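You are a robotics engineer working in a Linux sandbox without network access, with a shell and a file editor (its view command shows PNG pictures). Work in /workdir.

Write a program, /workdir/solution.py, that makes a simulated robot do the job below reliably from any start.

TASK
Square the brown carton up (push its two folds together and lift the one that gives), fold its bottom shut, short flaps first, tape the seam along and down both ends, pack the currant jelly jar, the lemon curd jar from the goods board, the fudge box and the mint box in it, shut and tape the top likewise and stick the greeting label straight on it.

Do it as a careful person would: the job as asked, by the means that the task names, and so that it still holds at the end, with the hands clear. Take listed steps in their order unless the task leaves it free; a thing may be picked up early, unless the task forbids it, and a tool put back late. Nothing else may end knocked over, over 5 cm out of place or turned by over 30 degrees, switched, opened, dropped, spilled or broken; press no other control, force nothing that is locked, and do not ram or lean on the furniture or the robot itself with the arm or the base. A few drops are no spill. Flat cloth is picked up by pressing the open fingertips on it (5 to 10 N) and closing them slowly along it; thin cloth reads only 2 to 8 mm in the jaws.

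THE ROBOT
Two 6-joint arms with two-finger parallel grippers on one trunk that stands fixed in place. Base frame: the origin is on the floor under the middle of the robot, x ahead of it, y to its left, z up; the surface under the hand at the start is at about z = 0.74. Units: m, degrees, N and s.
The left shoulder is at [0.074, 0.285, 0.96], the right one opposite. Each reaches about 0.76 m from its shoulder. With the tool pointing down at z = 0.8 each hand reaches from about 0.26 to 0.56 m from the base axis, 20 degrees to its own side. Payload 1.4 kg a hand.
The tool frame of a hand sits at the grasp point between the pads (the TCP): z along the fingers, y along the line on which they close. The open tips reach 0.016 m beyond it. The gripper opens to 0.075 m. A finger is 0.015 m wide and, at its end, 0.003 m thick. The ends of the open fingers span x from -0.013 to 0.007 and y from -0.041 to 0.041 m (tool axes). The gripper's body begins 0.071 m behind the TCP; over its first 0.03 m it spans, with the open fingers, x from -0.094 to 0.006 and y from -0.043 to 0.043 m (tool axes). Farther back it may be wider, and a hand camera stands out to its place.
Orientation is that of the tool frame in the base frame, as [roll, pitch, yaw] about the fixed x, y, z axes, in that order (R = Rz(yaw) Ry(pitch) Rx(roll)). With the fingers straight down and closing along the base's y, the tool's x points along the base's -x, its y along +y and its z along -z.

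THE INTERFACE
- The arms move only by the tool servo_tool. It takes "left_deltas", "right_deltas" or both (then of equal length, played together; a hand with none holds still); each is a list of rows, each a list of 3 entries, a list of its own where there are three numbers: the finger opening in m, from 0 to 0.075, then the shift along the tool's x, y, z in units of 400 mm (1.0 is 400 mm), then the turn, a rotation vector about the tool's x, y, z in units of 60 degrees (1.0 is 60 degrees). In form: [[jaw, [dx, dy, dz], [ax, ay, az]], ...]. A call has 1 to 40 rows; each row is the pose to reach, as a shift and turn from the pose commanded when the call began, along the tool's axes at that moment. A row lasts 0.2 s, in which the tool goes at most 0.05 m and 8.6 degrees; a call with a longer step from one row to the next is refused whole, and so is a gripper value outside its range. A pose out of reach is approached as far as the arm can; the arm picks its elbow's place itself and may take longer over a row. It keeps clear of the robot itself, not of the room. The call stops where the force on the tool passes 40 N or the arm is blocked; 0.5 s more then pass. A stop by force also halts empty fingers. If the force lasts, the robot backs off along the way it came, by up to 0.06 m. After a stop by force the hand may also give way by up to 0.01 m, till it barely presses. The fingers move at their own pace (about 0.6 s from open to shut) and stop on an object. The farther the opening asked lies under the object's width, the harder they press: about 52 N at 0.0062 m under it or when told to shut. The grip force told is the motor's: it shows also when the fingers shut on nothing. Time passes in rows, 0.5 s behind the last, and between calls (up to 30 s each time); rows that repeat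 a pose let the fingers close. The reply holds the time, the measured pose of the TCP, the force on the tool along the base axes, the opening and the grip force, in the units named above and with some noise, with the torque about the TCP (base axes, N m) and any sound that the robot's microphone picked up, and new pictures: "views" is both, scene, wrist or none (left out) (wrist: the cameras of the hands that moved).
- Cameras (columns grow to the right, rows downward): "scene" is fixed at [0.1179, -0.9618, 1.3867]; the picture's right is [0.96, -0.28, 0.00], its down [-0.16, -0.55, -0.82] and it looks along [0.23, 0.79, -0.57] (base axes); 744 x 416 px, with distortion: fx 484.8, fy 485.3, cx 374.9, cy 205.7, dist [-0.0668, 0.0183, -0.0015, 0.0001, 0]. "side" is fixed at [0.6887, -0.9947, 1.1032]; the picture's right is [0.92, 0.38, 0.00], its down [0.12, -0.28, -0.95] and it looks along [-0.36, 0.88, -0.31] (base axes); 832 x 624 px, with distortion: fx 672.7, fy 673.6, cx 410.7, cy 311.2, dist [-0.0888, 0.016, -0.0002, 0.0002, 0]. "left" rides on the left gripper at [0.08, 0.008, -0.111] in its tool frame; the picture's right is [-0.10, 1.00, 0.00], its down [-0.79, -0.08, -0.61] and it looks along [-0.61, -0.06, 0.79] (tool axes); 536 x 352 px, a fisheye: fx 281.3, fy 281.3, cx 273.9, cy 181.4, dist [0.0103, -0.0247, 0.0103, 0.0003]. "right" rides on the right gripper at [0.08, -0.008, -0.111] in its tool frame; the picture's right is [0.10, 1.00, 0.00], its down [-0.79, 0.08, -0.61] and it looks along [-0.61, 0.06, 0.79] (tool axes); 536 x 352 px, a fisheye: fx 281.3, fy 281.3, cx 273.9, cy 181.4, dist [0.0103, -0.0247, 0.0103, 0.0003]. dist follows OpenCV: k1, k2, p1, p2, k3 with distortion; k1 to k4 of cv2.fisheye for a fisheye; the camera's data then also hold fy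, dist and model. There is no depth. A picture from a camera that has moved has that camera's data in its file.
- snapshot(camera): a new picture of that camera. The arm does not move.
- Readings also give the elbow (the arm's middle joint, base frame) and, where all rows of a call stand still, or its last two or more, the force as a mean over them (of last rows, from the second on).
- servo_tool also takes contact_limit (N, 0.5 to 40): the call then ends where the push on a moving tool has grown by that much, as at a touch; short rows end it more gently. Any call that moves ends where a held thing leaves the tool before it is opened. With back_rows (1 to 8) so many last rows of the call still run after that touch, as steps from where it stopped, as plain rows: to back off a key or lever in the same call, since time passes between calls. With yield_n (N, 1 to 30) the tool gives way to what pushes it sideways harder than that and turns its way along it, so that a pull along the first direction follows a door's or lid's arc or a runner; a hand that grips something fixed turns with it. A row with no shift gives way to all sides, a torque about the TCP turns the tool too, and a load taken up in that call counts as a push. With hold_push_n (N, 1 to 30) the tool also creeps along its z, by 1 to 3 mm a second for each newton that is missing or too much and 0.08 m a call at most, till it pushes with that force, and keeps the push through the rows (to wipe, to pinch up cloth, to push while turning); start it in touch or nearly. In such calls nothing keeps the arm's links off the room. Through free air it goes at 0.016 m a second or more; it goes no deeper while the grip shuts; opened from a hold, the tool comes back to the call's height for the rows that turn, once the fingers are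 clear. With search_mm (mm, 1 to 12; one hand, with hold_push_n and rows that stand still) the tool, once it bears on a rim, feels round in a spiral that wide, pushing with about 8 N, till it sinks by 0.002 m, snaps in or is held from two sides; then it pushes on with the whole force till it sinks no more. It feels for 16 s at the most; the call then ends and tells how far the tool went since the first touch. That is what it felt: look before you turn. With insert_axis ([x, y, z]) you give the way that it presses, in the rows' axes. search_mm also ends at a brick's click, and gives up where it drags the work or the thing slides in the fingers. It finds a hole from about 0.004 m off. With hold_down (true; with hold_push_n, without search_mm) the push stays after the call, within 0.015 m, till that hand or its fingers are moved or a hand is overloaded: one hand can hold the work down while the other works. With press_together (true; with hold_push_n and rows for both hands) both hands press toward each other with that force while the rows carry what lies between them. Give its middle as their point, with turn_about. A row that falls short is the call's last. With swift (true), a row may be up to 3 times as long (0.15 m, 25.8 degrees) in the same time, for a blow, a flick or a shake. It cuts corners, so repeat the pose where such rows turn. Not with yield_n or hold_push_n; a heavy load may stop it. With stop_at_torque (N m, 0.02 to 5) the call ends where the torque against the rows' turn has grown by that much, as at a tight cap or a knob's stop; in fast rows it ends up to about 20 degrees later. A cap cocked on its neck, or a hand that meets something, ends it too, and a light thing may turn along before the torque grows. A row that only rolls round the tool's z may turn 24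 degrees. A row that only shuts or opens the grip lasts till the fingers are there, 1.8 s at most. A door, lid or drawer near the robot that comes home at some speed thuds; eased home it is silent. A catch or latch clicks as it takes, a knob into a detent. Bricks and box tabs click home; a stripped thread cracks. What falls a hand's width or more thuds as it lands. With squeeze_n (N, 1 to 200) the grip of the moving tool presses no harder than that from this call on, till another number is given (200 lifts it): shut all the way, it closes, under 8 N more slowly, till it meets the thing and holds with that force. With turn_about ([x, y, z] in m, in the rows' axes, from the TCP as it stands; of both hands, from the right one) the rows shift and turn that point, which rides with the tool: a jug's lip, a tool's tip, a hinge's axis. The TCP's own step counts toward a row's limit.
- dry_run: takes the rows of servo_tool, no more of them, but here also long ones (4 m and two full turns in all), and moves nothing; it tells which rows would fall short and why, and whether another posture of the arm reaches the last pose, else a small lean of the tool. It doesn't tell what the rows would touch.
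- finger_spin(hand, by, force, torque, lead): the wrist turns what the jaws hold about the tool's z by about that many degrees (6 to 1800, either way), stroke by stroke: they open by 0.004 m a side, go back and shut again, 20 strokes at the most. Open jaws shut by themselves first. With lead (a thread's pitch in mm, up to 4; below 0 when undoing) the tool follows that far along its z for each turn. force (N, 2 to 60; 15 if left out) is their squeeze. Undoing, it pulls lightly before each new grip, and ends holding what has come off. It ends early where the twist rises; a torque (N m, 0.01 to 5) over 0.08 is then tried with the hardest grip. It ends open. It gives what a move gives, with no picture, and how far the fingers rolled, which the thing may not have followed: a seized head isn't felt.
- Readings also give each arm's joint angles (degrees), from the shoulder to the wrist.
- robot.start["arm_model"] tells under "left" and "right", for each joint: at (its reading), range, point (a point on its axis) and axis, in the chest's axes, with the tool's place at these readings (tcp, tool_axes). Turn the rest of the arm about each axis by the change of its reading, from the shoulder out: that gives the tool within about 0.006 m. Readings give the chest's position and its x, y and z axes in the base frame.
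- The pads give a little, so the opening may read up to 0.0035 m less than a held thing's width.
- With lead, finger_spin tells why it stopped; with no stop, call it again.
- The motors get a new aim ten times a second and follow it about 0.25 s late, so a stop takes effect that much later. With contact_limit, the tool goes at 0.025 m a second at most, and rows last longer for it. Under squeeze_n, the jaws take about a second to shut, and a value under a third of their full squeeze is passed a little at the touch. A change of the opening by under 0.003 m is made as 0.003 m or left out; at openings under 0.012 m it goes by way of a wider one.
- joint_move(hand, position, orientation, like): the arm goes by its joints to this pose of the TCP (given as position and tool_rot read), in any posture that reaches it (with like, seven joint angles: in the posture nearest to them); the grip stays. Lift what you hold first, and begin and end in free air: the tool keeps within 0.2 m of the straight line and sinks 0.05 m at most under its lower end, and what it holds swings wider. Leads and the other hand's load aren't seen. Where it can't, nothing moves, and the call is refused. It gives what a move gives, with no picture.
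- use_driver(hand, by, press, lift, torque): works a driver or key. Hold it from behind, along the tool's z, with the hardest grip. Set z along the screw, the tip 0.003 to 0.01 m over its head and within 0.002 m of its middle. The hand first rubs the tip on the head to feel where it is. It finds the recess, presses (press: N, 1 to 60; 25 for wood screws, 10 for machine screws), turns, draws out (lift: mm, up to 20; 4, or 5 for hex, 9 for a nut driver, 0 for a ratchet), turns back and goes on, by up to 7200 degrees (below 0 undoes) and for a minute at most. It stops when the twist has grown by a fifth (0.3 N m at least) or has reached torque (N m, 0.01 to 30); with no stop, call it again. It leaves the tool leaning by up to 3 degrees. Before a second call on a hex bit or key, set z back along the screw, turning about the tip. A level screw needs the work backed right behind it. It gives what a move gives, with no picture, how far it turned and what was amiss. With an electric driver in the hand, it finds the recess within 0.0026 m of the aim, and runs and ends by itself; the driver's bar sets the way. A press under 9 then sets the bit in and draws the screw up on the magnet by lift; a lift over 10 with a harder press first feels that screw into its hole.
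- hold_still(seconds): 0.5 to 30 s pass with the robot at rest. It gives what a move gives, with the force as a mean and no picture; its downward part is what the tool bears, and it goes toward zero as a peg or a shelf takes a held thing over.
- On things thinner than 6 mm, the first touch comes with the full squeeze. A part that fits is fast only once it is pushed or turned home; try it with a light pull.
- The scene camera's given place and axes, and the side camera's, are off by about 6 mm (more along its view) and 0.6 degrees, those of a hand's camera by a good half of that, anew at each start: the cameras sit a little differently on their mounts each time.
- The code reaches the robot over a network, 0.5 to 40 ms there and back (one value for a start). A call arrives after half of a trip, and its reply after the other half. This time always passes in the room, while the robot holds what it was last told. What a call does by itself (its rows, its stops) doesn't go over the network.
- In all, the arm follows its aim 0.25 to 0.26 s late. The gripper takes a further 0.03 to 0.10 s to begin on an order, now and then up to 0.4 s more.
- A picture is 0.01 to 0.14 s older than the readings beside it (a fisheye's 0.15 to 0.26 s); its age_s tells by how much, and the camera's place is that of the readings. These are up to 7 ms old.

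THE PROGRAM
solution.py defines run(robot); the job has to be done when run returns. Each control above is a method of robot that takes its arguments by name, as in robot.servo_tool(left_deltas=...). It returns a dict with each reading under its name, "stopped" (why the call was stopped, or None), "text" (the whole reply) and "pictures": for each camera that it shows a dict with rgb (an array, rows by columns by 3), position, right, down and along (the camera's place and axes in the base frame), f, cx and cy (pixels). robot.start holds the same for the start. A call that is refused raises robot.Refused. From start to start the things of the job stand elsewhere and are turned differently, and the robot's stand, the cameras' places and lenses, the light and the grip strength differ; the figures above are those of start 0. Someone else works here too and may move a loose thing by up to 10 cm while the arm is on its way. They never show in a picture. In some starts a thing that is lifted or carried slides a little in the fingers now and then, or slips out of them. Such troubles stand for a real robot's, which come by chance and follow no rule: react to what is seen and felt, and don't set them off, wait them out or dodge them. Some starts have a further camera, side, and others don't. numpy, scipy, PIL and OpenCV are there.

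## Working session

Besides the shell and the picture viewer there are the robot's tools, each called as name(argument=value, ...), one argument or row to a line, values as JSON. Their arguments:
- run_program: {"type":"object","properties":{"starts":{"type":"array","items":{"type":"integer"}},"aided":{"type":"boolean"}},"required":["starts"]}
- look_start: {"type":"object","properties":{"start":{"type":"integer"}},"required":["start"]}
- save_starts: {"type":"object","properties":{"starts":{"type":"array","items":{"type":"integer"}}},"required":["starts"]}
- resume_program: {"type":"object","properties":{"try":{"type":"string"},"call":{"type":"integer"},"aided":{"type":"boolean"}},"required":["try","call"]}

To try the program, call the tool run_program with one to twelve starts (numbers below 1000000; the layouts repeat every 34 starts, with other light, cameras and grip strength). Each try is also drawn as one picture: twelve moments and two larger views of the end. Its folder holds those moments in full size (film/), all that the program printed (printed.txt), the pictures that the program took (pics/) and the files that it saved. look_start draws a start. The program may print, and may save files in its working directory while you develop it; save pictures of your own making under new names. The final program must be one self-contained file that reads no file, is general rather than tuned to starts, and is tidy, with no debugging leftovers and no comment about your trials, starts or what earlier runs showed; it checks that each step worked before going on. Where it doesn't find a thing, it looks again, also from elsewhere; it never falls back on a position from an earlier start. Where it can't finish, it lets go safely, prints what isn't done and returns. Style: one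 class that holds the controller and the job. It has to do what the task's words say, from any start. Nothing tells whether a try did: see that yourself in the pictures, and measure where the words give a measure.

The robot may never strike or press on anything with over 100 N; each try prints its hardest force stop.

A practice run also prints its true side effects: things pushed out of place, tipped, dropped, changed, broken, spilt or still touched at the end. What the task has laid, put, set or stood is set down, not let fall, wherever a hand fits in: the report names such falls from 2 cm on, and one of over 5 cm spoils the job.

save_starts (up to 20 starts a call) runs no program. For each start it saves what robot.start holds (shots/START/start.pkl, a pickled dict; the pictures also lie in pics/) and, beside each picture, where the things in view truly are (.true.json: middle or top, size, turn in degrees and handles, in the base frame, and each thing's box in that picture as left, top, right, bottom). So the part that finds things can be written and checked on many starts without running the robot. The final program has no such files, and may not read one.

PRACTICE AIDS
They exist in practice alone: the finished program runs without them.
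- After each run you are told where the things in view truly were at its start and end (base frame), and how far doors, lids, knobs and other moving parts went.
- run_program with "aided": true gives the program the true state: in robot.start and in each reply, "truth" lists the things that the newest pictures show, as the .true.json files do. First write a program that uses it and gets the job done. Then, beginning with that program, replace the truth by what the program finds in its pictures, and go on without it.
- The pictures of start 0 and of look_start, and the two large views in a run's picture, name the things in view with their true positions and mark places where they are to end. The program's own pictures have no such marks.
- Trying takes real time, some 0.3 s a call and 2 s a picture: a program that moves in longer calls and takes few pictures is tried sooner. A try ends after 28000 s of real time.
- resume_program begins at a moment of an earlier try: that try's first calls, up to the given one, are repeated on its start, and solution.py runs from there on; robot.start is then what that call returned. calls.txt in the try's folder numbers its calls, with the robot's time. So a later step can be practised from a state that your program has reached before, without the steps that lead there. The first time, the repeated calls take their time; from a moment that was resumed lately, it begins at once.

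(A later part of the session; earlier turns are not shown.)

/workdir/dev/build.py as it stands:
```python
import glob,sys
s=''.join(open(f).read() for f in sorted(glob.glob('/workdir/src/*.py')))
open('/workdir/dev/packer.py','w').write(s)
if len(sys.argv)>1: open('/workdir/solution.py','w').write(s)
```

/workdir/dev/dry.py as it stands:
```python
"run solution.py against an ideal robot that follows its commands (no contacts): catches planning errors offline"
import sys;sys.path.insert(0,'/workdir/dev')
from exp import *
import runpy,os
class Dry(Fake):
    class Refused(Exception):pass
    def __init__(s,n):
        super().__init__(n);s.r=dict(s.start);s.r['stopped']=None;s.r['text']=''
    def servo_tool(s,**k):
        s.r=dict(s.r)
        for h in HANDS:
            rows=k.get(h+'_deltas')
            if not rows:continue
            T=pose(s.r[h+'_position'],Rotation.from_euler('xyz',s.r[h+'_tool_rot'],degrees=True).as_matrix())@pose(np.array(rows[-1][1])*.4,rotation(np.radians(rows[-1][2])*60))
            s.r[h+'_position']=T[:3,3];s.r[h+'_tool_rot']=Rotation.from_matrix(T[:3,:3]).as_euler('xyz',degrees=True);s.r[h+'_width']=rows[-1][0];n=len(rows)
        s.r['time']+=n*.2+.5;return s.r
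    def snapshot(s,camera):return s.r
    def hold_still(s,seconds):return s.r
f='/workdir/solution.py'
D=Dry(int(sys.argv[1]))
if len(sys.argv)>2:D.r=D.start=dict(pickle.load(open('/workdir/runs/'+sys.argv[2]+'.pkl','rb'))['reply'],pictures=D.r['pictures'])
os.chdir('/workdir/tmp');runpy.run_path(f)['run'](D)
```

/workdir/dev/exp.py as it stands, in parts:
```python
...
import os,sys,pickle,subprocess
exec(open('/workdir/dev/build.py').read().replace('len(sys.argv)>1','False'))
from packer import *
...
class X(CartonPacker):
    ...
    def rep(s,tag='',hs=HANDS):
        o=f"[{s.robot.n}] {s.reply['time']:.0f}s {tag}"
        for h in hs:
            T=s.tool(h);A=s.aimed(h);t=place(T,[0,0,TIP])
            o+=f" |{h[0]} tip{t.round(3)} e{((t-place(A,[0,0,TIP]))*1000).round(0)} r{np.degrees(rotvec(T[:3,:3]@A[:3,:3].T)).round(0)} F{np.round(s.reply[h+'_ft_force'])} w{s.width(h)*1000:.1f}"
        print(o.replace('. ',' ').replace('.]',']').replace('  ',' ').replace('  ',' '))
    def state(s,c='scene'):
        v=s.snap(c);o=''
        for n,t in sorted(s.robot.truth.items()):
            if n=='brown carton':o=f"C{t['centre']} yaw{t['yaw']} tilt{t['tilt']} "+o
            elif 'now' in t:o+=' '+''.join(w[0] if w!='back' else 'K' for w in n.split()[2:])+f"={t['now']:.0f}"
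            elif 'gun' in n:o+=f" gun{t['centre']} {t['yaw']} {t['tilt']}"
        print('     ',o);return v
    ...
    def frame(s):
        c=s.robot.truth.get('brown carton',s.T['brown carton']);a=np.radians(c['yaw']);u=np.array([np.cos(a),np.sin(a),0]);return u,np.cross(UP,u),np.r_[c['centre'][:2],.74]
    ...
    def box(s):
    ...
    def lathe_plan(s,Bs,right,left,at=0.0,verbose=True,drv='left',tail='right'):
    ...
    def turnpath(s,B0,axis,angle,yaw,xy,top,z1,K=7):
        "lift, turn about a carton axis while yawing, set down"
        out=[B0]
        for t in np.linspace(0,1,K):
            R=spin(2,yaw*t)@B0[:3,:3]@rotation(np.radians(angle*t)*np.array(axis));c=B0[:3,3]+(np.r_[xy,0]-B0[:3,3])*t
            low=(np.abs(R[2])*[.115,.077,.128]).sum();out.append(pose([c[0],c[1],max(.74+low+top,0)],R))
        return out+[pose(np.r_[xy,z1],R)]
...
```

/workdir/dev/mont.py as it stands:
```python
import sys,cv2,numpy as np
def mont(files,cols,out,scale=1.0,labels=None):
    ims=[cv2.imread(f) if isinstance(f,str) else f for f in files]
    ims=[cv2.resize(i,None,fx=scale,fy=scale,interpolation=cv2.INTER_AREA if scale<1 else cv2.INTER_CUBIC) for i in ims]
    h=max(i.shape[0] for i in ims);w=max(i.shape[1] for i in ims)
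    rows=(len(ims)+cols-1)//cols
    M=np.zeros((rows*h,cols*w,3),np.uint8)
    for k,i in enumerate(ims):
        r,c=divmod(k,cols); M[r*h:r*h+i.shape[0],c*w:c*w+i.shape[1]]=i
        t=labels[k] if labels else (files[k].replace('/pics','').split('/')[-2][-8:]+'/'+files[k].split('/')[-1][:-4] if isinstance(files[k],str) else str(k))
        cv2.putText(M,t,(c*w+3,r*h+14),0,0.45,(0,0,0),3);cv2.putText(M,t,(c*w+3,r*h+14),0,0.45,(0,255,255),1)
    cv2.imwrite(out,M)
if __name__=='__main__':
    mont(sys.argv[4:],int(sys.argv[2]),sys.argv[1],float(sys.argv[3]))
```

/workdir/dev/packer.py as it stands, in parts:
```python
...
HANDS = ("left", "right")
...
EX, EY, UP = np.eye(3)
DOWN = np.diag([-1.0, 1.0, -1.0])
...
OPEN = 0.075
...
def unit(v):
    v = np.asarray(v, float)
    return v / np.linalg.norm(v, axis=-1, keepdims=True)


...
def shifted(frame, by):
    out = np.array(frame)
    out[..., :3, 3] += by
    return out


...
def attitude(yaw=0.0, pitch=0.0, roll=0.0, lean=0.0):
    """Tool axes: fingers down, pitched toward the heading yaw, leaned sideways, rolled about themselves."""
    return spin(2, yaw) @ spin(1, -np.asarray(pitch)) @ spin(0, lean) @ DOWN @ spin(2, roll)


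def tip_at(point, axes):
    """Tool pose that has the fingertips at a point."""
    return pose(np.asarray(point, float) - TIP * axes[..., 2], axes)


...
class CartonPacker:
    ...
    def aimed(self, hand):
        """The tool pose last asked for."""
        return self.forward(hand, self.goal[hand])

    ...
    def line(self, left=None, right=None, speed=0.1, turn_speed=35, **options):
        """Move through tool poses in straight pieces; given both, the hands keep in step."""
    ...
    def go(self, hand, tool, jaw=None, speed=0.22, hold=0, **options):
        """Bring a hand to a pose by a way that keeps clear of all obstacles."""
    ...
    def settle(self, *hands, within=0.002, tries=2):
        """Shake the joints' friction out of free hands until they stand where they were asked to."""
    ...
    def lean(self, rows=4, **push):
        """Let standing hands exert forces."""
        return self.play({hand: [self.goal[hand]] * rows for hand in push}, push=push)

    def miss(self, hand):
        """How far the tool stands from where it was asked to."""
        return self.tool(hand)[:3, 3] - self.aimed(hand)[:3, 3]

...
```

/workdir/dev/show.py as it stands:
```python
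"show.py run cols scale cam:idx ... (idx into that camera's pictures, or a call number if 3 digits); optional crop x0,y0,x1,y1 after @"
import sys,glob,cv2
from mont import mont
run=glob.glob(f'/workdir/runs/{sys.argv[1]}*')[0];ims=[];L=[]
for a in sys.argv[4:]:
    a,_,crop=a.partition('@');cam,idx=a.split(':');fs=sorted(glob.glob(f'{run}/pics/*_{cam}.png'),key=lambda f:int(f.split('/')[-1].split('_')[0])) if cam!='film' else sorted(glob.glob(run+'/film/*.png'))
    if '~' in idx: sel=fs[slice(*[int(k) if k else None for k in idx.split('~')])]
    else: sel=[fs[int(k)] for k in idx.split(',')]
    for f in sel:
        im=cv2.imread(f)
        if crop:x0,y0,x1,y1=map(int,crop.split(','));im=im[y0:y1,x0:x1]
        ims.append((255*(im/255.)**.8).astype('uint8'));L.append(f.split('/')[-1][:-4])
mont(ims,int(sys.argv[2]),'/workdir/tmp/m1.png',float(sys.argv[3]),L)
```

View /workdir/tmp/m1.png

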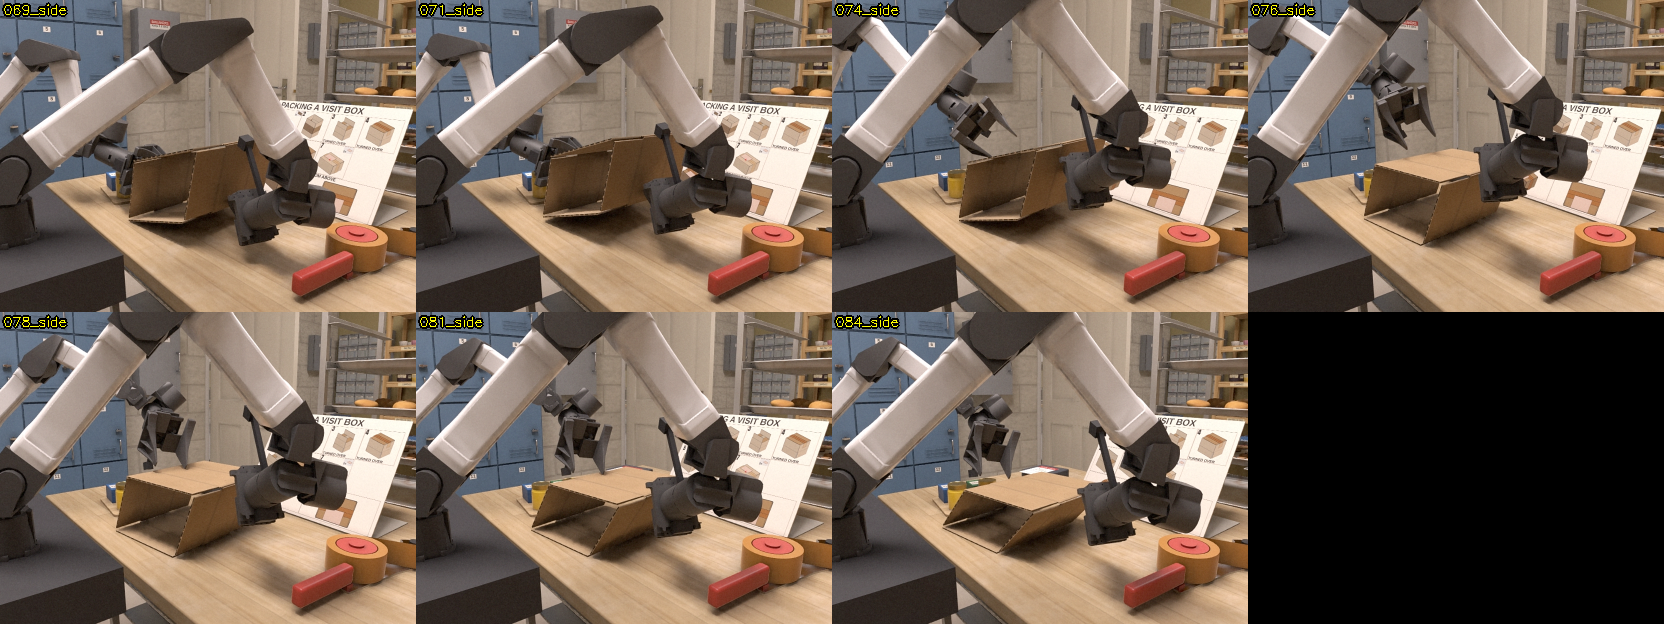

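```bash
cd /workdir; ls runs/031_start3/film; sed -n 46,56p runs/031_start3/calls.txt; cd dev; python3 - <<'E'
import glob,cv2
from mont import mont
fs=sorted(glob.glob('../runs/031_start3/film/*'))
mont([cv2.imread(f) for f in fs[:12]],4,'../tmp/m1.png',.6)
E
```

```text
00_64s.png
01_64s.png
02_75s.png
03_75s.png
04_80s.png
05_80s.png
06_87s.png
07_87s.png
08_92s.png
09_92s.png
10_95s.png
11_95s.png
46 63.9 s snapshot
47 67.7 s servo_tool
48 75.1 s servo_tool
49 80.5 s servo_tool
50 81.8 s servo_tool
51 83.2 s servo_tool
52 83.2 s snapshot
53 84.4 s servo_tool
54 84.5 s snapshot
55 86.7 s servo_tool
56 86.7 s snapshot
```

View /workdir/tmp/m1.png

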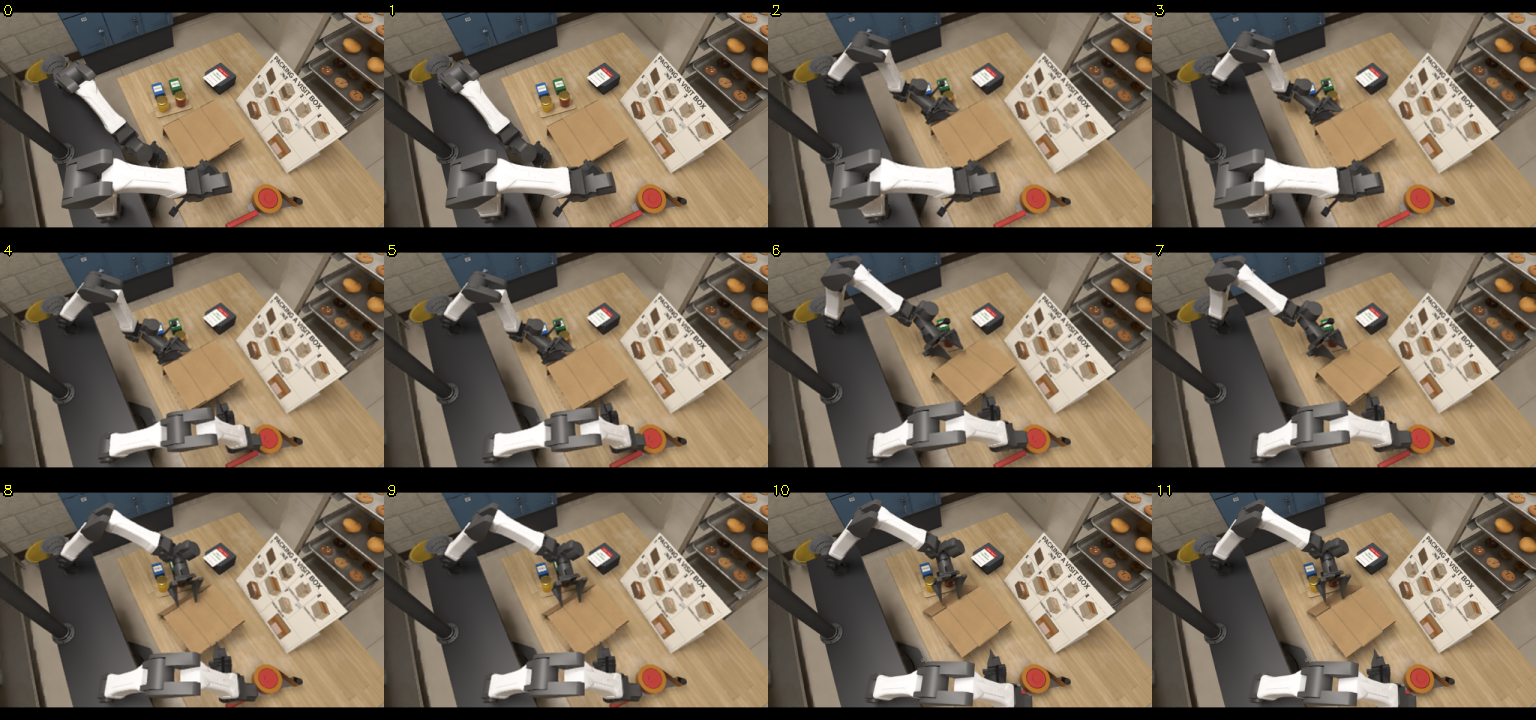

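```bash
cd /workdir; cat > solution.py <<'E'
import sys;sys.path.insert(0,'/workdir/dev')
from exp import *
def run(robot):
    b=X(robot,'025_start3/touch')
    u,w,C=b.frame();M=np.array([u,w,UP]);W=lambda *p:C+np.array(p)@M
    b.lean(left=-15*UP,right=0*UP);b.line(right=shifted(b.aimed('right'),.02*u+.03*UP))
    for R in(DOWN,attitude(90,30,-90),attitude(90,30,0)):
        T=lambda x,z:tip_at(W(x,-.09,z),R)
        b.go('right',T(.2,.03));b.line(right=T(.2,.012),speed=.02)
        for N in(0,6):
            b.lean(right=-N*UP)
            for x in(.16,.2):b.line(right=T(x,.012+.004*(N==0)),speed=.03,hold=2);b.rep(f'{N} {x}',['right'])
        b.state('side');b.lean(right=0*UP);b.line(right=T(.2,.03))
E
python3 dev/dry.py 3 025_start3/touch | tail -2 | cut -c1-250
```

```text
[23] 37s 6 0.2 |r tip[ 0.41 -0.41 0.733] e[ 15 -50 -19] r[-10 -3 -1] F[ 2 -8 -2] w0.0
      C[0.474, -0.156, 0.742] yaw-87.0 tilt0  Kbf=0 Kw=178 fbf=-0 lbf=0 ltf=0 lw=2 rbf=0 rtf=-0 rw=2Traceback (most recent call last):
  File "/workdir/dev/dry.py", line 22, in <module>
    os.chdir('/workdir/tmp');runpy.run_path(f)['run'](D)
                             ~~~~~~~~~~~~~~~~~~~~~~~~^^^
  File "/workdir/solution.py", line 9, in run
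    b.go('right',T(.2,.03));b.line(right=T(.2,.012),speed=.02)
    ~~~~^^^^^^^^^^^^^^^^^^^
  File "/workdir/dev/packer.py", line 457, in go
    raise Unfinished(f"a place is out of the {hand} arm's reach")
packer.Unfinished: a place is out of the right arm's reach
```

```bash
cd /workdir; grep -a "CK" runs/025_start3/printed.txt | head -2
```

```text
CK touch call 13 t 20.1
CK a10 call 15 t 21.5
```

```bash
cd /workdir; sed -i 's/attitude(90,30,-90),attitude(90,30,0)/attitude(90,30,90),attitude(90,30,0)/' solution.py; python3 dev/dry.py 3 025_start3/touch | tail -2 | cut -c1-250
```

```text
[45] 72s 6 0.2 |r tip[ 0.406 -0.414 0.733] e[ 11 -54 -19] r[-12 -2 -0] F[ 2 -8 -2] w0.0
      C[0.474, -0.156, 0.742] yaw-87.0 tilt0  Kbf=0 Kw=178 fbf=-0 lbf=0 ltf=0 lw=2 rbf=0 rtf=-0 rw=2
```

resume_program(
  try="025_start3",
  call=13,
  aided=true,
)

```text
start 3: the program ran to its end; ended at 76 s after 35 calls; force stops 0; side effects: visit carton front bottom is still touched; picture: runs/032_start3/film.png
truly, at the start (base frame, m): brown carton middle [0.469, -0.156, 0.742], turned -86.0 degrees; currant jelly jar middle [0.5, 0.061, 0.784], turned 170.0 degrees; brown carton inside top [0.425, -0.159, 0.818], turned -86.0 degrees; lemon curd jar middle [0.411, 0.077, 0.784], turned 170.0 degrees; fudge box middle [0.516, 0.155, 0.769], turned 170.0 degrees; mint box middle [0.427, 0.17, 0.769], turned 170.0 degrees; greeting label middle [0.71, 0.081, 0.815], turned -79.0 degrees; brown carton left bottom flap middle [0.382, -0.132, 0.748], turned to 0.0 degrees (shut 90.0, open 0.0); brown carton front bottom flap middle [0.38, -0.162, 0.742], turned to 0.0 degrees (shut 90.0, open 0.0); brown carton left wall middle [0.467, -0.126, 0.748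], turned to 2.0 degrees (shut 90.0, open 0.0); brown carton back bottom flap middle [0.391, -0.312, 0.751], turned to 0.0 degrees (shut 90.0, open 0.0); brown carton right bottom flap middle [0.397, -0.341, 0.744], turned to -0.0 degrees (shut 90.0, open 0.0); brown carton left top flap middle [0.552, -0.12, 0.748], turned to 0.0 degrees (shut 90.0, open 0.0); goods board middle [0.463, 0.115, 0.744], turned 170.0 degrees; brown carton back wall middle [0.479, -0.305, 0.751], turned to 178.0 degrees (shut 90.0, open 0.0); brown carton front top flap middle [0.558, -0.15, 0.742], turned to 0.0 degrees (shut 90.0, open 0.0)
truly, at the end (base frame, m): brown carton middle [0.474, -0.156, 0.742], turned -87.0 degrees; currant jelly jar middle [0.5, 0.061, 0.784], turned 170.0 degrees; brown carton inside top [0.43, -0.158, 0.818], turned -87.0 degrees; lemon curd jar middle [0.411, 0.077, 0.784], turned 170.0 degrees; fudge box middle [0.516, 0.155, 0.769], turned 170.0 degrees; mint box middle [0.427, 0.17, 0.769], turned 170.0 degrees; greeting label middle [0.71, 0.081, 0.815], turned -79.0 degrees; brown carton right bottom flap middle [0.399, -0.34, 0.744], turned to -0.1 degrees (shut 90.0, open 0.0); brown carton front bottom flap middle [0.385, -0.161, 0.742], turned to -0.1 degrees (shut 90.0, open 0.0); brown carton left bottom flap middle [0.388, -0.13, 0.748], turned to 0.1 degrees (shut 90.0, open 0.0); brown carton back bottom flap middle [0.393, -0.31, 0.751], turned to 0.5 degrees (shut 90.0, open 0.0); brown carton right wall middle [0.483, -0.336, 0.744], turned to 2.0 degrees (shut 90.0, open 0.0); brown carton back wall middle [0.482, -0.306, 0.751], turned to 178.0 degrees (shut 90.0, open 0.0); brown carton left wall middle [0.473, -0.126, 0.748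], turned to 2.0 degrees (shut 90.0, open 0.0); brown carton right top flap middle [0.568, -0.332, 0.744], turned to -0.0 degrees (shut 90.0, open 0.0); brown carton back top flap middle [0.571, -0.301, 0.751], turned to 0.0 degrees (shut 90.0, open 0.0)
truly, parts that move: brown carton left bottom flap turns from 90 (shut) to 0 (open) degrees: 0 at the start, 0 to 0.1 on the way, 0.1 at the end; brown carton front bottom flap turns from 90 (shut) to 0 (open) degrees: 0 at the start, -0.1 to 0 on the way, -0.1 at the end; brown carton left wall turns from 90 (shut) to 0 (open) degrees: 2 at the start, 2 to 2 on the way, 2 at the end; brown carton back bottom flap turns from 90 (shut) to 0 (open) degrees: 0 at the start, 0 to 0.5 on the way, 0.5 at the end; brown carton right bottom flap turns from 90 (shut) to 0 (open) degrees: -0 at the start, -0.1 to -0 on the way, -0.1 at the end; brown carton left top flap turns from 90 (shut) to 0 (open) degrees: 0 at the start, 0 to 0 on the way, 0 at the end; brown carton back wall turns from 90 (shut) to 0 (open) degrees: 178 at the start, 178 to 178 on the way, 178 at the end; brown carton front top flap turns from 90 (shut) to 0 (open) degrees: 0 at the start, 0 to 0 on the way, 0 at the end
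[19] 30s 0 0.16 |r tip[ 0.391 -0.325 0.754] e[-1 -4 -2] r[-1 0 0] F[ 3 -2 -1] w0.0
[20] 32s 0 0.2 |r tip[ 0.394 -0.361 0.757] e[-0 -1 1] r[-0 -0 -0] F[-3 0 2] w0.0
[22] 36s 6 0.16 |r tip[ 0.395 -0.35 0.753] e[ 2 -29 1] r[-7 -0 -0] F[ 3 -4 5] w0.0
[23] 38s 6 0.2 |r tip[ 0.395 -0.353 0.753] e[1 7 1] r[ 1 -0 -0] F[-3 3 7] w0.0
      C[0.474, -0.156, 0.742] yaw-87.0 tilt0  Kbf=0 Ktf=0 Kw=178 fbf=-0 lbf=0 lw=2 rbf=-0 rtf=-0 rw=2
[30] 47s 0 0.16 |r tip[ 0.392 -0.322 0.755] e[-1 -2 -1] r[-0 -0 0] F[ 3 -3 -0] w0.0
[31] 49s 0 0.2 |r tip[ 0.395 -0.361 0.758] e[-0 -0 2] r[ 0 -0 0] F[-3 2 1] w0.0
[33] 53s 6 0.16 |r tip[ 0.397 -0.353 0.753] e[ 5 -32 1] r[-6 -2 0] F[ 0 -10 10] w0.0
[34] 55s 6 0.2 |r tip[ 0.397 -0.357 0.754] e[3 4 2] r[ 1 -1 0] F[-2 4 6] w0.0
      C[0.474, -0.156, 0.742] yaw-87.0 tilt0  Kbf=0 Ktf=0 Kw=178 fbf=-0 lbf=0 lw=2 rbf=-0 rtf=-0 rw=2
[41] 66s 0 0.16 |r tip[ 0.396 -0.323 0.757] e[ 3 -3 1] r[-1 -1 0] F[ 0 -1 -0] w0.0
[42] 68s 0 0.2 |r tip[ 0.394 -0.361 0.757] e[-0 -0 1] r[-0 0 -0] F[-2 1 0] w0.0
[44] 72s 6 0.16 |r tip[ 0.395 -0.355 0.755] e[ 3 -35 3] r[-7 -0 -1] F[ 0 -8 9] w0.0
[45] 74s 6 0.2 |r tip[ 0.396 -0.359 0.756] e[1 1 4] r[0 0 0] F[-2 3 8] w0.0
      C[0.474, -0.156, 0.742] yaw-87.0 tilt0  Kbf=0 Ktf=0 Kw=178 fbf=-0 lbf=0 lw=2 rbf=-0 rtf=-0 rw=2
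```

```bash
cd /workdir/dev; python3 show.py 031 2 1.8 side:-7@150,180,650,520 side:-6@150,180,650,520
```

```text
(no output)
```

View /workdir/tmp/m1.png

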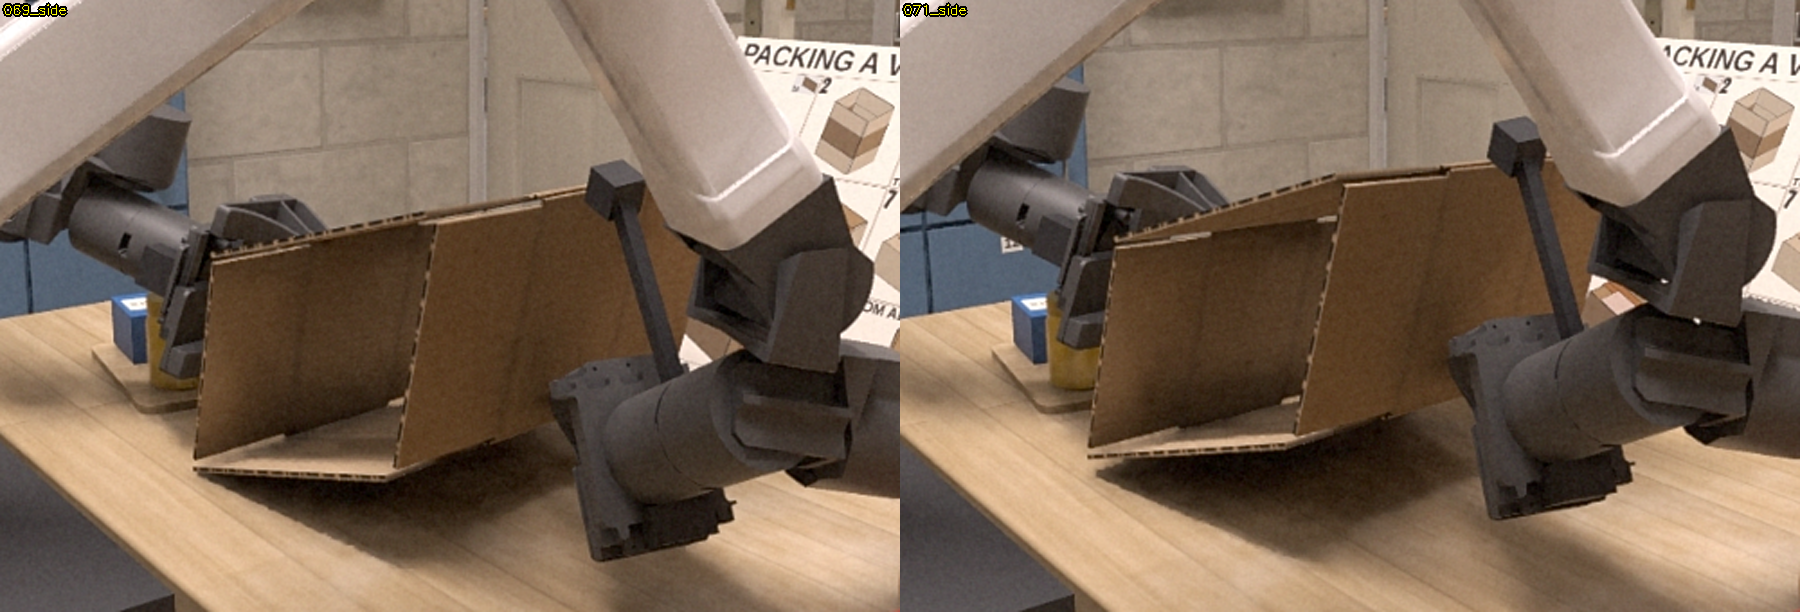

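```bash
cd /workdir; cat > solution.py <<'E'
import sys;sys.path.insert(0,'/workdir/dev')
from exp import *
def run(robot):
    b=X(robot,'028_start3/p1');del b.obstacles['c'];b.box()
    Bs=b.turnpath(b.B,EX,-90,5,[.45,-.22],.02,.867)
    v,TR,TL,pR,pL=b.lathe_plan(Bs,'left','right',0);n=unit(pL-pR)
    b.go('left',shifted(TL[0],.015*n[0]),OPEN);b.go('right',shifted(TR[0],-.015*n[0]),0);b.settle(*HANDS)
    b.state('right');b.state('left')
    for d in(.008,.002,-.002,-.006,-.01,-.015):
        b.line(shifted(TL[0],d*n[0]),shifted(TR[0],-d*n[0]),speed=.01);b.rep(d);b.state('right')
E
```

```text
(no output)
```

resume_program(
  try="028_start3",
  call=47,
  aided=true,
)

```text
start 3: the program ran to its end; ended at 86 s after 16 calls; force stops 0; side effects: visit carton right is still touched; visit carton left is still touched; picture: runs/033_start3/film.png
truly, at the start (base frame, m): brown carton middle [0.469, -0.156, 0.742], turned -86.0 degrees; currant jelly jar middle [0.5, 0.061, 0.784], turned 170.0 degrees; brown carton inside top [0.425, -0.159, 0.818], turned -86.0 degrees; lemon curd jar middle [0.411, 0.077, 0.784], turned 170.0 degrees; fudge box middle [0.516, 0.155, 0.769], turned 170.0 degrees; mint box middle [0.427, 0.17, 0.769], turned 170.0 degrees; greeting label middle [0.71, 0.081, 0.815], turned -79.0 degrees; brown carton left bottom flap middle [0.382, -0.132, 0.748], turned to 0.0 degrees (shut 90.0, open 0.0); brown carton front bottom flap middle [0.38, -0.162, 0.742], turned to 0.0 degrees (shut 90.0, open 0.0); brown carton left wall middle [0.467, -0.126, 0.748], turned to 2.0 degrees (shut 90.0, open 0.0); brown carton back bottom flap middle [0.391, -0.312, 0.751], turned to 0.0 degrees (shut 90.0, open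 0.0); brown carton right bottom flap middle [0.397, -0.341, 0.744], turned to -0.0 degrees (shut 90.0, open 0.0); brown carton left top flap middle [0.552, -0.12, 0.748], turned to 0.0 degrees (shut 90.0, open 0.0); goods board middle [0.463, 0.115, 0.744], turned 170.0 degrees; brown carton back wall middle [0.479, -0.305, 0.751], turned to 178.0 degrees (shut 90.0, open 0.0); brown carton front top flap middle [0.558, -0.15, 0.742], turned to 0.0 degrees (shut 90.0, open 0.0)
truly, at the end (base frame, m): brown carton middle [0.475, -0.16, 0.769], turned -87.0 degrees; currant jelly jar middle [0.5, 0.061, 0.784], turned 170.0 degrees; lemon curd jar middle [0.411, 0.077, 0.784], turned 170.0 degrees; fudge box middle [0.516, 0.155, 0.769], turned 170.0 degrees; mint box middle [0.427, 0.17, 0.769], turned 170.0 degrees; greeting label middle [0.71, 0.081, 0.815], turned -79.0 degrees; brown carton left wall middle [0.471, -0.074, 0.817], turned to 61.3 degrees (shut 90.0, open 0.0); brown carton right wall middle [0.482, -0.28, 0.871], turned to 61.3 degrees (shut 90.0, open 0.0); brown carton left top flap middle [0.556, -0.07, 0.817], turned to 0.0 degrees (shut 90.0, open 0.0); brown carton left bottom flap middle [0.386, -0.079, 0.817], turned to 0.2 degrees (shut 90.0, open 0.0); brown carton right bottom flap middle [0.397, -0.284, 0.871], turned to 1.4 degrees (shut 90.0, open 0.0); brown carton right top flap middle [0.567, -0.276, 0.87], turned to -0.0 degrees (shut 90.0, open 0.0); brown carton back wall middle [0.477, -0.194, 0.918], turned to 118.7 degrees (shut 90.0, open 0.0); brown carton front top flap middle [0.564, -0.155, 0.769], turned to 0.5 degrees (shut 90.0, open 0.0); brown carton front bottom flap middle [0.387, -0.165, 0.769], turned to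 -0.1 degrees (shut 90.0, open 0.0); brown carton back bottom flap middle [0.389, -0.199, 0.919], turned to -0.9 degrees (shut 90.0, open 0.0)
truly, parts that move: brown carton left bottom flap turns from 90 (shut) to 0 (open) degrees: 0 at the start, 0 to 0.2 on the way, 0.2 at the end; brown carton front bottom flap turns from 90 (shut) to 0 (open) degrees: 0 at the start, -0.1 to 0 on the way, -0.1 at the end; brown carton left wall turns from 90 (shut) to 0 (open) degrees: 2 at the start, 2 to 76.7 on the way, 61.3 at the end; brown carton back bottom flap turns from 90 (shut) to 0 (open) degrees: 0 at the start, -0.9 to 0 on the way, -0.9 at the end; brown carton right bottom flap turns from 90 (shut) to 0 (open) degrees: -0 at the start, -0 to 1.5 on the way, 1.4 at the end; brown carton left top flap turns from 90 (shut) to 0 (open) degrees: 0 at the start, 0 to 0 on the way, 0 at the end; brown carton back wall turns from 90 (shut) to 0 (open) degrees: 178 at the start, 103.3 to 178 on the way, 118.7 at the end; brown carton front top flap turns from 90 (shut) to 0 (open) degrees: 0 at the start, 0 to 0.5 on the way, 0.5 at the end
box [ 0.478 -0.174  0.817] x [ 0.05 -1.    0.  ] z [1.   0.05 0.  ] shear 13.3 res 0.0044
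lathe R [285.  25.  25.] [ 7. 20.  8.  8.] L [  75   60 -180    1] [16. 18. 22. 26.]
      C[0.476, -0.157, 0.742] yaw-87.0 tilt0  Kbf=-1 Ktf=0 Kw=103 lbf=0 ltf=0 lw=77 rbf=2 rtf=-0 rw=77
      C[0.476, -0.157, 0.742] yaw-87.0 tilt0  Kbf=-1 Ktf=0 Kw=103 lbf=0 ltf=0 lw=77 rbf=2 rtf=-0 rw=77
[52] 81s 0.008 |l tip[ 0.477 -0.057 0.818] e[0 0 2] r[-0 -0 -0] F[-2 2 2] w74.6 |r tip[ 0.481 -0.292 0.811] e[-3 -0 -4] r[-0 1 0] F[ 4 -4 -2] w0.0
      C[0.476, -0.157, 0.742] yaw-87.0 tilt0  Kbf=-1 Ktf=0 Kw=103 lbf=0 ltf=0 lw=77 rbf=2 rtf=-0 rw=77
[54] 82s 0.002 |l tip[ 0.478 -0.063 0.818] e[1 0 2] r[-0 -0 0] F[-2 2 2] w74.6 |r tip[ 0.481 -0.287 0.811] e[-2 -1 -4] r[-0 1 -0] F[ 3 -4 -2] w0.0
      C[0.476, -0.155, 0.742] yaw-87.0 tilt0  Kbf=-1 Kw=103 ftf=0 lbf=0 ltf=0 lw=77 rbf=1 rtf=-0 rw=77
[56] 83s -0.002 |l tip[ 0.481 -0.062 0.818] e[4 5 2] r[ 0 -0 1] F[-1 3 2] w74.6 |r tip[ 0.482 -0.286 0.811] e[-1 -4 -5] r[-1 0 -1] F[ 1 -2 -1] w0.0
      C[0.475, -0.155, 0.742] yaw-87.0 tilt0  Kbf=-1 Kw=103 ftf=0 lbf=0 ltf=0 lw=77 rbf=1 rtf=-0 rw=77
[58] 84s -0.006 |l tip[ 0.484 -0.062 0.818] e[7 9 1] r[ 0 -0 2] F[-2 5 4] w74.6 |r tip[ 0.482 -0.284 0.809] e[-0 -7 -6] r[-1 0 -1] F[ 1 -4 -1] w0.0
      C[0.475, -0.155, 0.743] yaw-87.0 tilt1  Kbf=-1 Kw=104 ftf=0 lbf=0 ltf=0 lw=76 rbf=1 rtf=-0 rw=76
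[60] 85s -0.01 |l tip[ 0.485 -0.065 0.817] e[ 8 10 1] r[ 0 -0 2] F[-2 4 3] w74.6 |r tip[ 0.482 -0.28 0.81 ] e[-0 -6 -6] r[-1 0 -1] F[ 3 -5 -2] w0.0
      C[0.47, -0.158, 0.756] yaw-90.0 tilt8  Ktf=0 Kw=110 fbf=-0 ftf=0 lbf=0 ltf=0 lw=70 rbf=1 rtf=-0 rw=70
[62] 86s -0.015 |l tip[ 0.485 -0.071 0.817] e[7 9 1] r[ 1 -0 2] F[-2 4 2] w74.6 |r tip[ 0.482 -0.274 0.809] e[-1 -5 -7] r[-1 0 -1] F[ 2 -4 -2] w0.0
      C[0.475, -0.16, 0.769] yaw-87.0 tilt15  Kbf=-1 Kw=119 fbf=-0 ftf=0 lbf=0 ltf=0 lw=61 rbf=1 rtf=-0 rw=61
```

```bash
cd /workdir/dev; rm ../tmp/m1.png; python3 show.py 033 4 .8 left:-1 right:-7,-6,-5,-4,-3,-2,-1
```

```text
(no output)
```

View /workdir/tmp/m1.png

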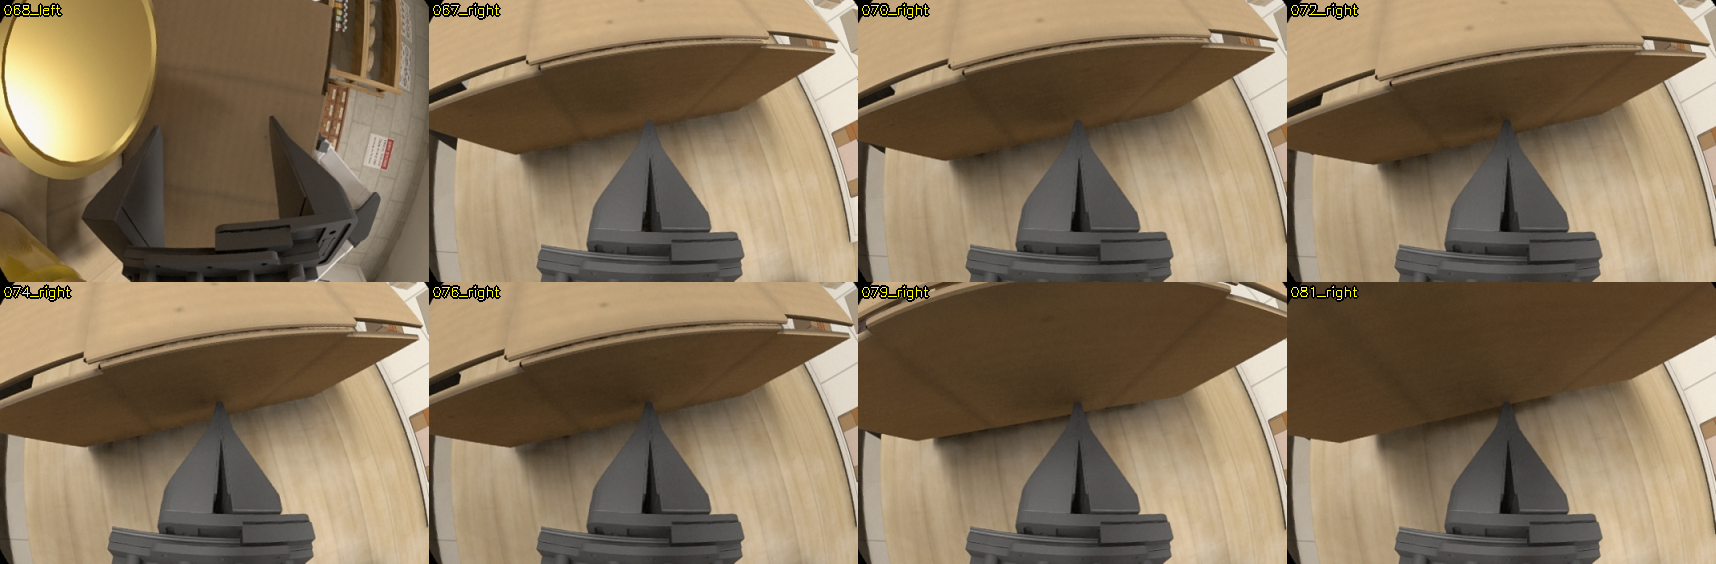

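```bash
cd /workdir; cat > solution.py <<'E'
import sys;sys.path.insert(0,'/workdir/dev')
from exp import *
def run(robot):
    b=X(robot,'025_start3/touch')
    u,w,C=b.frame();M=np.array([u,w,UP]);W=lambda *p:C+np.array(p)@M
    b.lean(left=-15*UP,right=0*UP);b.line(right=shifted(b.aimed('right'),.02*u+.03*UP))
    for R,y in((DOWN,-.02),(attitude(60,45,0),-.02),(attitude(60,45,0),-.09)):
        T=lambda x,z:tip_at(W(x,y,z),R)
        b.go('right',T(.18,.03));b.line(right=T(.18,.014),speed=.02)
        b.lean(right=-6*UP)
        for x in(.14,.18,.22):b.line(right=T(x,.014),speed=.03,hold=2);b.rep(f'{y} {x}',['right'])
        b.line(right=T(.18,.014));b.lean(right=0*UP);b.line(right=T(.18,.03))
E
python3 dev/dry.py 3 025_start3/touch | tail -1 | cut -c1-250
```

```text
[39] 62s -0.09 0.22 |r tip[ 0.401 -0.432 0.735] e[ 5 -52 -19] r[-12 -0 -1] F[ 2 -8 -2] w0.0
```

resume_program(
  try="025_start3",
  call=13,
  aided=true,
)

```text
start 3: the program ran to its end; ended at 67 s after 29 calls; force stops 0; side effects: visit carton front bottom is still touched; picture: runs/034_start3/film.png
truly, at the start (base frame, m): brown carton middle [0.469, -0.156, 0.742], turned -86.0 degrees; currant jelly jar middle [0.5, 0.061, 0.784], turned 170.0 degrees; brown carton inside top [0.425, -0.159, 0.818], turned -86.0 degrees; lemon curd jar middle [0.411, 0.077, 0.784], turned 170.0 degrees; fudge box middle [0.516, 0.155, 0.769], turned 170.0 degrees; mint box middle [0.427, 0.17, 0.769], turned 170.0 degrees; greeting label middle [0.71, 0.081, 0.815], turned -79.0 degrees; brown carton left bottom flap middle [0.382, -0.132, 0.748], turned to 0.0 degrees (shut 90.0, open 0.0); brown carton front bottom flap middle [0.38, -0.162, 0.742], turned to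 0.0 degrees (shut 90.0, open 0.0); brown carton left wall middle [0.467, -0.126, 0.748], turned to 2.0 degrees (shut 90.0, open 0.0); brown carton back bottom flap middle [0.391, -0.312, 0.751], turned to 0.0 degrees (shut 90.0, open 0.0); brown carton right bottom flap middle [0.397, -0.341, 0.744], turned to -0.0 degrees (shut 90.0, open 0.0); brown carton left top flap middle [0.552, -0.12, 0.748], turned to 0.0 degrees (shut 90.0, open 0.0); goods board middle [0.463, 0.115, 0.744], turned 170.0 degrees; brown carton back wall middle [0.479, -0.305, 0.751], turned to 178.0 degrees (shut 90.0, open 0.0); brown carton front top flap middle [0.558, -0.15, 0.742], turned to 0.0 degrees (shut 90.0, open 0.0)
truly, at the end (base frame, m): brown carton middle [0.474, -0.157, 0.742], turned -87.0 degrees; currant jelly jar middle [0.5, 0.061, 0.784], turned 170.0 degrees; brown carton inside top [0.43, -0.159, 0.818], turned -87.0 degrees; lemon curd jar middle [0.411, 0.077, 0.784], turned 170.0 degrees; fudge box middle [0.516, 0.155, 0.769], turned 170.0 degrees; mint box middle [0.427, 0.17, 0.769], turned 170.0 degrees; greeting label middle [0.71, 0.081, 0.815], turned -79.0 degrees; brown carton right bottom flap middle [0.399, -0.341, 0.744], turned to -0.1 degrees (shut 90.0, open 0.0); brown carton back bottom flap middle [0.393, -0.311, 0.751], turned to 0.5 degrees (shut 90.0, open 0.0); brown carton front bottom flap middle [0.385, -0.161, 0.742], turned to -0.1 degrees (shut 90.0, open 0.0); brown carton left bottom flap middle [0.388, -0.131, 0.748], turned to 0.1 degrees (shut 90.0, open 0.0); brown carton right wall middle [0.484, -0.337, 0.744], turned to 2.0 degrees (shut 90.0, open 0.0); brown carton back wall middle [0.482, -0.306, 0.751], turned to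 178.0 degrees (shut 90.0, open 0.0); brown carton left wall middle [0.473, -0.127, 0.748], turned to 2.0 degrees (shut 90.0, open 0.0); brown carton right top flap middle [0.568, -0.332, 0.744], turned to -0.0 degrees (shut 90.0, open 0.0); brown carton back top flap middle [0.571, -0.302, 0.751], turned to 0.0 degrees (shut 90.0, open 0.0)
truly, parts that move: brown carton left bottom flap turns from 90 (shut) to 0 (open) degrees: 0 at the start, 0 to 0.1 on the way, 0.1 at the end; brown carton front bottom flap turns from 90 (shut) to 0 (open) degrees: 0 at the start, -0.1 to 0 on the way, -0.1 at the end; brown carton left wall turns from 90 (shut) to 0 (open) degrees: 2 at the start, 2 to 2 on the way, 2 at the end; brown carton back bottom flap turns from 90 (shut) to 0 (open) degrees: 0 at the start, 0 to 0.6 on the way, 0.5 at the end; brown carton right bottom flap turns from 90 (shut) to 0 (open) degrees: -0 at the start, -0.1 to -0 on the way, -0.1 at the end; brown carton left top flap turns from 90 (shut) to 0 (open) degrees: 0 at the start, 0 to 0 on the way, 0 at the end; brown carton back wall turns from 90 (shut) to 0 (open) degrees: 178 at the start, 178 to 178 on the way, 178 at the end; brown carton front top flap turns from 90 (shut) to 0 (open) degrees: 0 at the start, 0 to 0 on the way, 0 at the end
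[19] 30s -0.02 0.14 |r tip[ 0.463 -0.323 0.753] e[ 2 -26 -1] r[-5 -0 0] F[ 2 -4 5] w0.0
[20] 32s -0.02 0.18 |r tip[ 0.463 -0.327 0.753] e[-0 10 -1] r[ 1 -0 -0] F[-4 3 7] w0.0
[21] 34s -0.02 0.22 |r tip[ 0.463 -0.352 0.754] e[-2 25 -0] r[ 5 0 -0] F[-3 5 5] w0.0
[28] 45s -0.02 0.14 |r tip[ 0.464 -0.333 0.757] e[ 2 -37 3] r[-6 0 -4] F[-2 -9 13] w0.0
[29] 48s -0.02 0.18 |r tip[ 0.464 -0.338 0.758] e[ 1 -1 4] r[ 0 0 -0] F[-2 2 9] w0.0
[30] 50s -0.02 0.22 |r tip[ 0.468 -0.376 0.758] e[2 1 4] r[ 0 -0 -0] F[-2 2 8] w0.0
[37] 59s -0.09 0.14 |r tip[ 0.392 -0.336 0.756] e[ 0 -35 2] r[-7 0 -4] F[ -5 -11 16] w0.0
[38] 61s -0.09 0.18 |r tip[ 0.392 -0.34 0.757] e[-1 1 3] r[ 1 0 -0] F[-1 2 9] w0.0
[39] 64s -0.09 0.22 |r tip[ 0.4 -0.381 0.758] e[ 4 -0 4] r[ 0 -1 -0] F[-1 2 8] w0.0
```

```bash
cd /workdir; cat > solution.py <<'E'
import sys;sys.path.insert(0,'/workdir/dev')
from exp import *
def run(robot):
    b=X(robot,'025_start3/touch')
    u,w,C=b.frame();M=np.array([u,w,UP]);W=lambda *p:C+np.array(p)@M
    b.lean(left=-15*UP,right=0*UP);b.line(right=shifted(b.aimed('right'),.02*u+.03*UP))
    for a in((0,5,0,0),(0,15,0,0),(0,40,0,0),(0,-15,0,0),(0,5,90,0),(0,15,90,0),(0,35,90,0),(0,35,25,0),(0,35,60,0)):
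        R=attitude(*a);y=-.03
        T=lambda x,z:tip_at(W(x,y,z),R)
        b.go('right',T(.2,.025));b.line(right=T(.2,.014),speed=.02)
        b.lean(right=-6*UP);o=[]
        for x in(.14,.21):b.line(right=T(x,.014),speed=.05,hold=1);o.append((round(b.miss('right')@u*1e3),np.round(b.reply['right_ft_force'])[1:].tolist()))
        print(a,o);b.line(right=T(.19,.025),push={'right':0*UP})
E
python3 dev/dry.py 3 025_start3/touch | tail -1 | cut -c1-250
```

```text
(0, 35, 60, 0) [(48, [-8.0, -2.0]), (44, [-8.0, -2.0])]
```

resume_program(
  try="025_start3",
  call=13,
  aided=true,
)

```text
start 3: the program ran to its end; ended at 108 s after 56 calls; force stops 0; side effects: visit carton front bottom is still touched; picture: runs/035_start3/film.png
truly, at the start (base frame, m): brown carton middle [0.469, -0.156, 0.742], turned -86.0 degrees; currant jelly jar middle [0.5, 0.061, 0.784], turned 170.0 degrees; brown carton inside top [0.425, -0.159, 0.818], turned -86.0 degrees; lemon curd jar middle [0.411, 0.077, 0.784], turned 170.0 degrees; fudge box middle [0.516, 0.155, 0.769], turned 170.0 degrees; mint box middle [0.427, 0.17, 0.769], turned 170.0 degrees; greeting label middle [0.71, 0.081, 0.815], turned -79.0 degrees; brown carton left bottom flap middle [0.382, -0.132, 0.748], turned to 0.0 degrees (shut 90.0, open 0.0); brown carton front bottom flap middle [0.38, -0.162, 0.742], turned to 0.0 degrees (shut 90.0, open 0.0); brown carton left wall middle [0.467, -0.126, 0.748], turned to 2.0 degrees (shut 90.0, open 0.0); brown carton back bottom flap middle [0.391, -0.312, 0.751], turned to 0.0 degrees (shut 90.0, open 0.0); brown carton right bottom flap middle [0.397, -0.341, 0.744], turned to -0.0 degrees (shut 90.0, open 0.0); brown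 carton left top flap middle [0.552, -0.12, 0.748], turned to 0.0 degrees (shut 90.0, open 0.0); goods board middle [0.463, 0.115, 0.744], turned 170.0 degrees; brown carton back wall middle [0.479, -0.305, 0.751], turned to 178.0 degrees (shut 90.0, open 0.0); brown carton front top flap middle [0.558, -0.15, 0.742], turned to 0.0 degrees (shut 90.0, open 0.0)
truly, at the end (base frame, m): brown carton middle [0.475, -0.156, 0.742], turned -87.0 degrees; currant jelly jar middle [0.5, 0.061, 0.784], turned 170.0 degrees; brown carton inside top [0.431, -0.159, 0.818], turned -87.0 degrees; lemon curd jar middle [0.411, 0.077, 0.784], turned 170.0 degrees; fudge box middle [0.516, 0.155, 0.769], turned 170.0 degrees; mint box middle [0.427, 0.17, 0.769], turned 170.0 degrees; greeting label middle [0.71, 0.081, 0.815], turned -79.0 degrees; brown carton front bottom flap middle [0.386, -0.161, 0.742], turned to -0.1 degrees (shut 90.0, open 0.0); brown carton right bottom flap middle [0.4, -0.341, 0.744], turned to 0.0 degrees (shut 90.0, open 0.0); brown carton right wall middle [0.485, -0.336, 0.744], turned to 2.0 degrees (shut 90.0, open 0.0); brown carton left bottom flap middle [0.389, -0.131, 0.748], turned to 0.1 degrees (shut 90.0, open 0.0); brown carton back wall middle [0.483, -0.306, 0.751], turned to 178.0 degrees (shut 90.0, open 0.0); brown carton back bottom flap middle [0.395, -0.311, 0.751], turned to -0.0 degrees (shut 90.0, open 0.0); brown carton right top flap middle [0.57, -0.331, 0.744], turned to -0.0 degrees (shut 90.0, open 0.0); brown carton left wall middle [0.473, -0.126, 0.748], turned to 2.0 degrees (shut 90.0, open 0.0); brown carton back top flap middle [0.572, -0.301, 0.751], turned to 0.0 degrees (shut 90.0, open 0.0)
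truly, parts that move: brown carton left bottom flap turns from 90 (shut) to 0 (open) degrees: 0 at the start, 0 to 0.1 on the way, 0.1 at the end; brown carton front bottom flap turns from 90 (shut) to 0 (open) degrees: 0 at the start, -0.1 to 0 on the way, -0.1 at the end; brown carton left wall turns from 90 (shut) to 0 (open) degrees: 2 at the start, 2 to 2 on the way, 2 at the end; brown carton back bottom flap turns from 90 (shut) to 0 (open) degrees: 0 at the start, 0 to 0 on the way, -0 at the end; brown carton right bottom flap turns from 90 (shut) to 0 (open) degrees: -0 at the start, -0 to -0 on the way, 0 at the end; brown carton left top flap turns from 90 (shut) to 0 (open) degrees: 0 at the start, 0 to 0 on the way, 0 at the end; brown carton back wall turns from 90 (shut) to 0 (open) degrees: 178 at the start, 178 to 178 on the way, 178 at the end; brown carton front top flap turns from 90 (shut) to 0 (open) degrees: 0 at the start, 0 to 0 on the way, 0 at the end
(0, 5, 0, 0) [(31, [-6.0, 5.0]), (-26, [6.0, 6.0])]
(0, 15, 0, 0) [(34, [-5.0, 5.0]), (-24, [6.0, 6.0])]
(0, 40, 0, 0) [(31, [-5.0, 5.0]), (-30, [6.0, 11.0])]
(0, -15, 0, 0) [(32, [-5.0, 6.0]), (-23, [7.0, 9.0])]
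(0, 5, 90, 0) [(37, [-6.0, 7.0]), (-19, [6.0, 5.0])]
(0, 15, 90, 0) [(37, [-6.0, 6.0]), (-19, [5.0, 6.0])]
(0, 35, 90, 0) [(34, [-5.0, 5.0]), (-21, [4.0, 7.0])]
(0, 35, 25, 0) [(36, [-5.0, 6.0]), (-24, [4.0, 7.0])]
(0, 35, 60, 0) [(35, [-6.0, 6.0]), (-22, [5.0, 6.0])]
```

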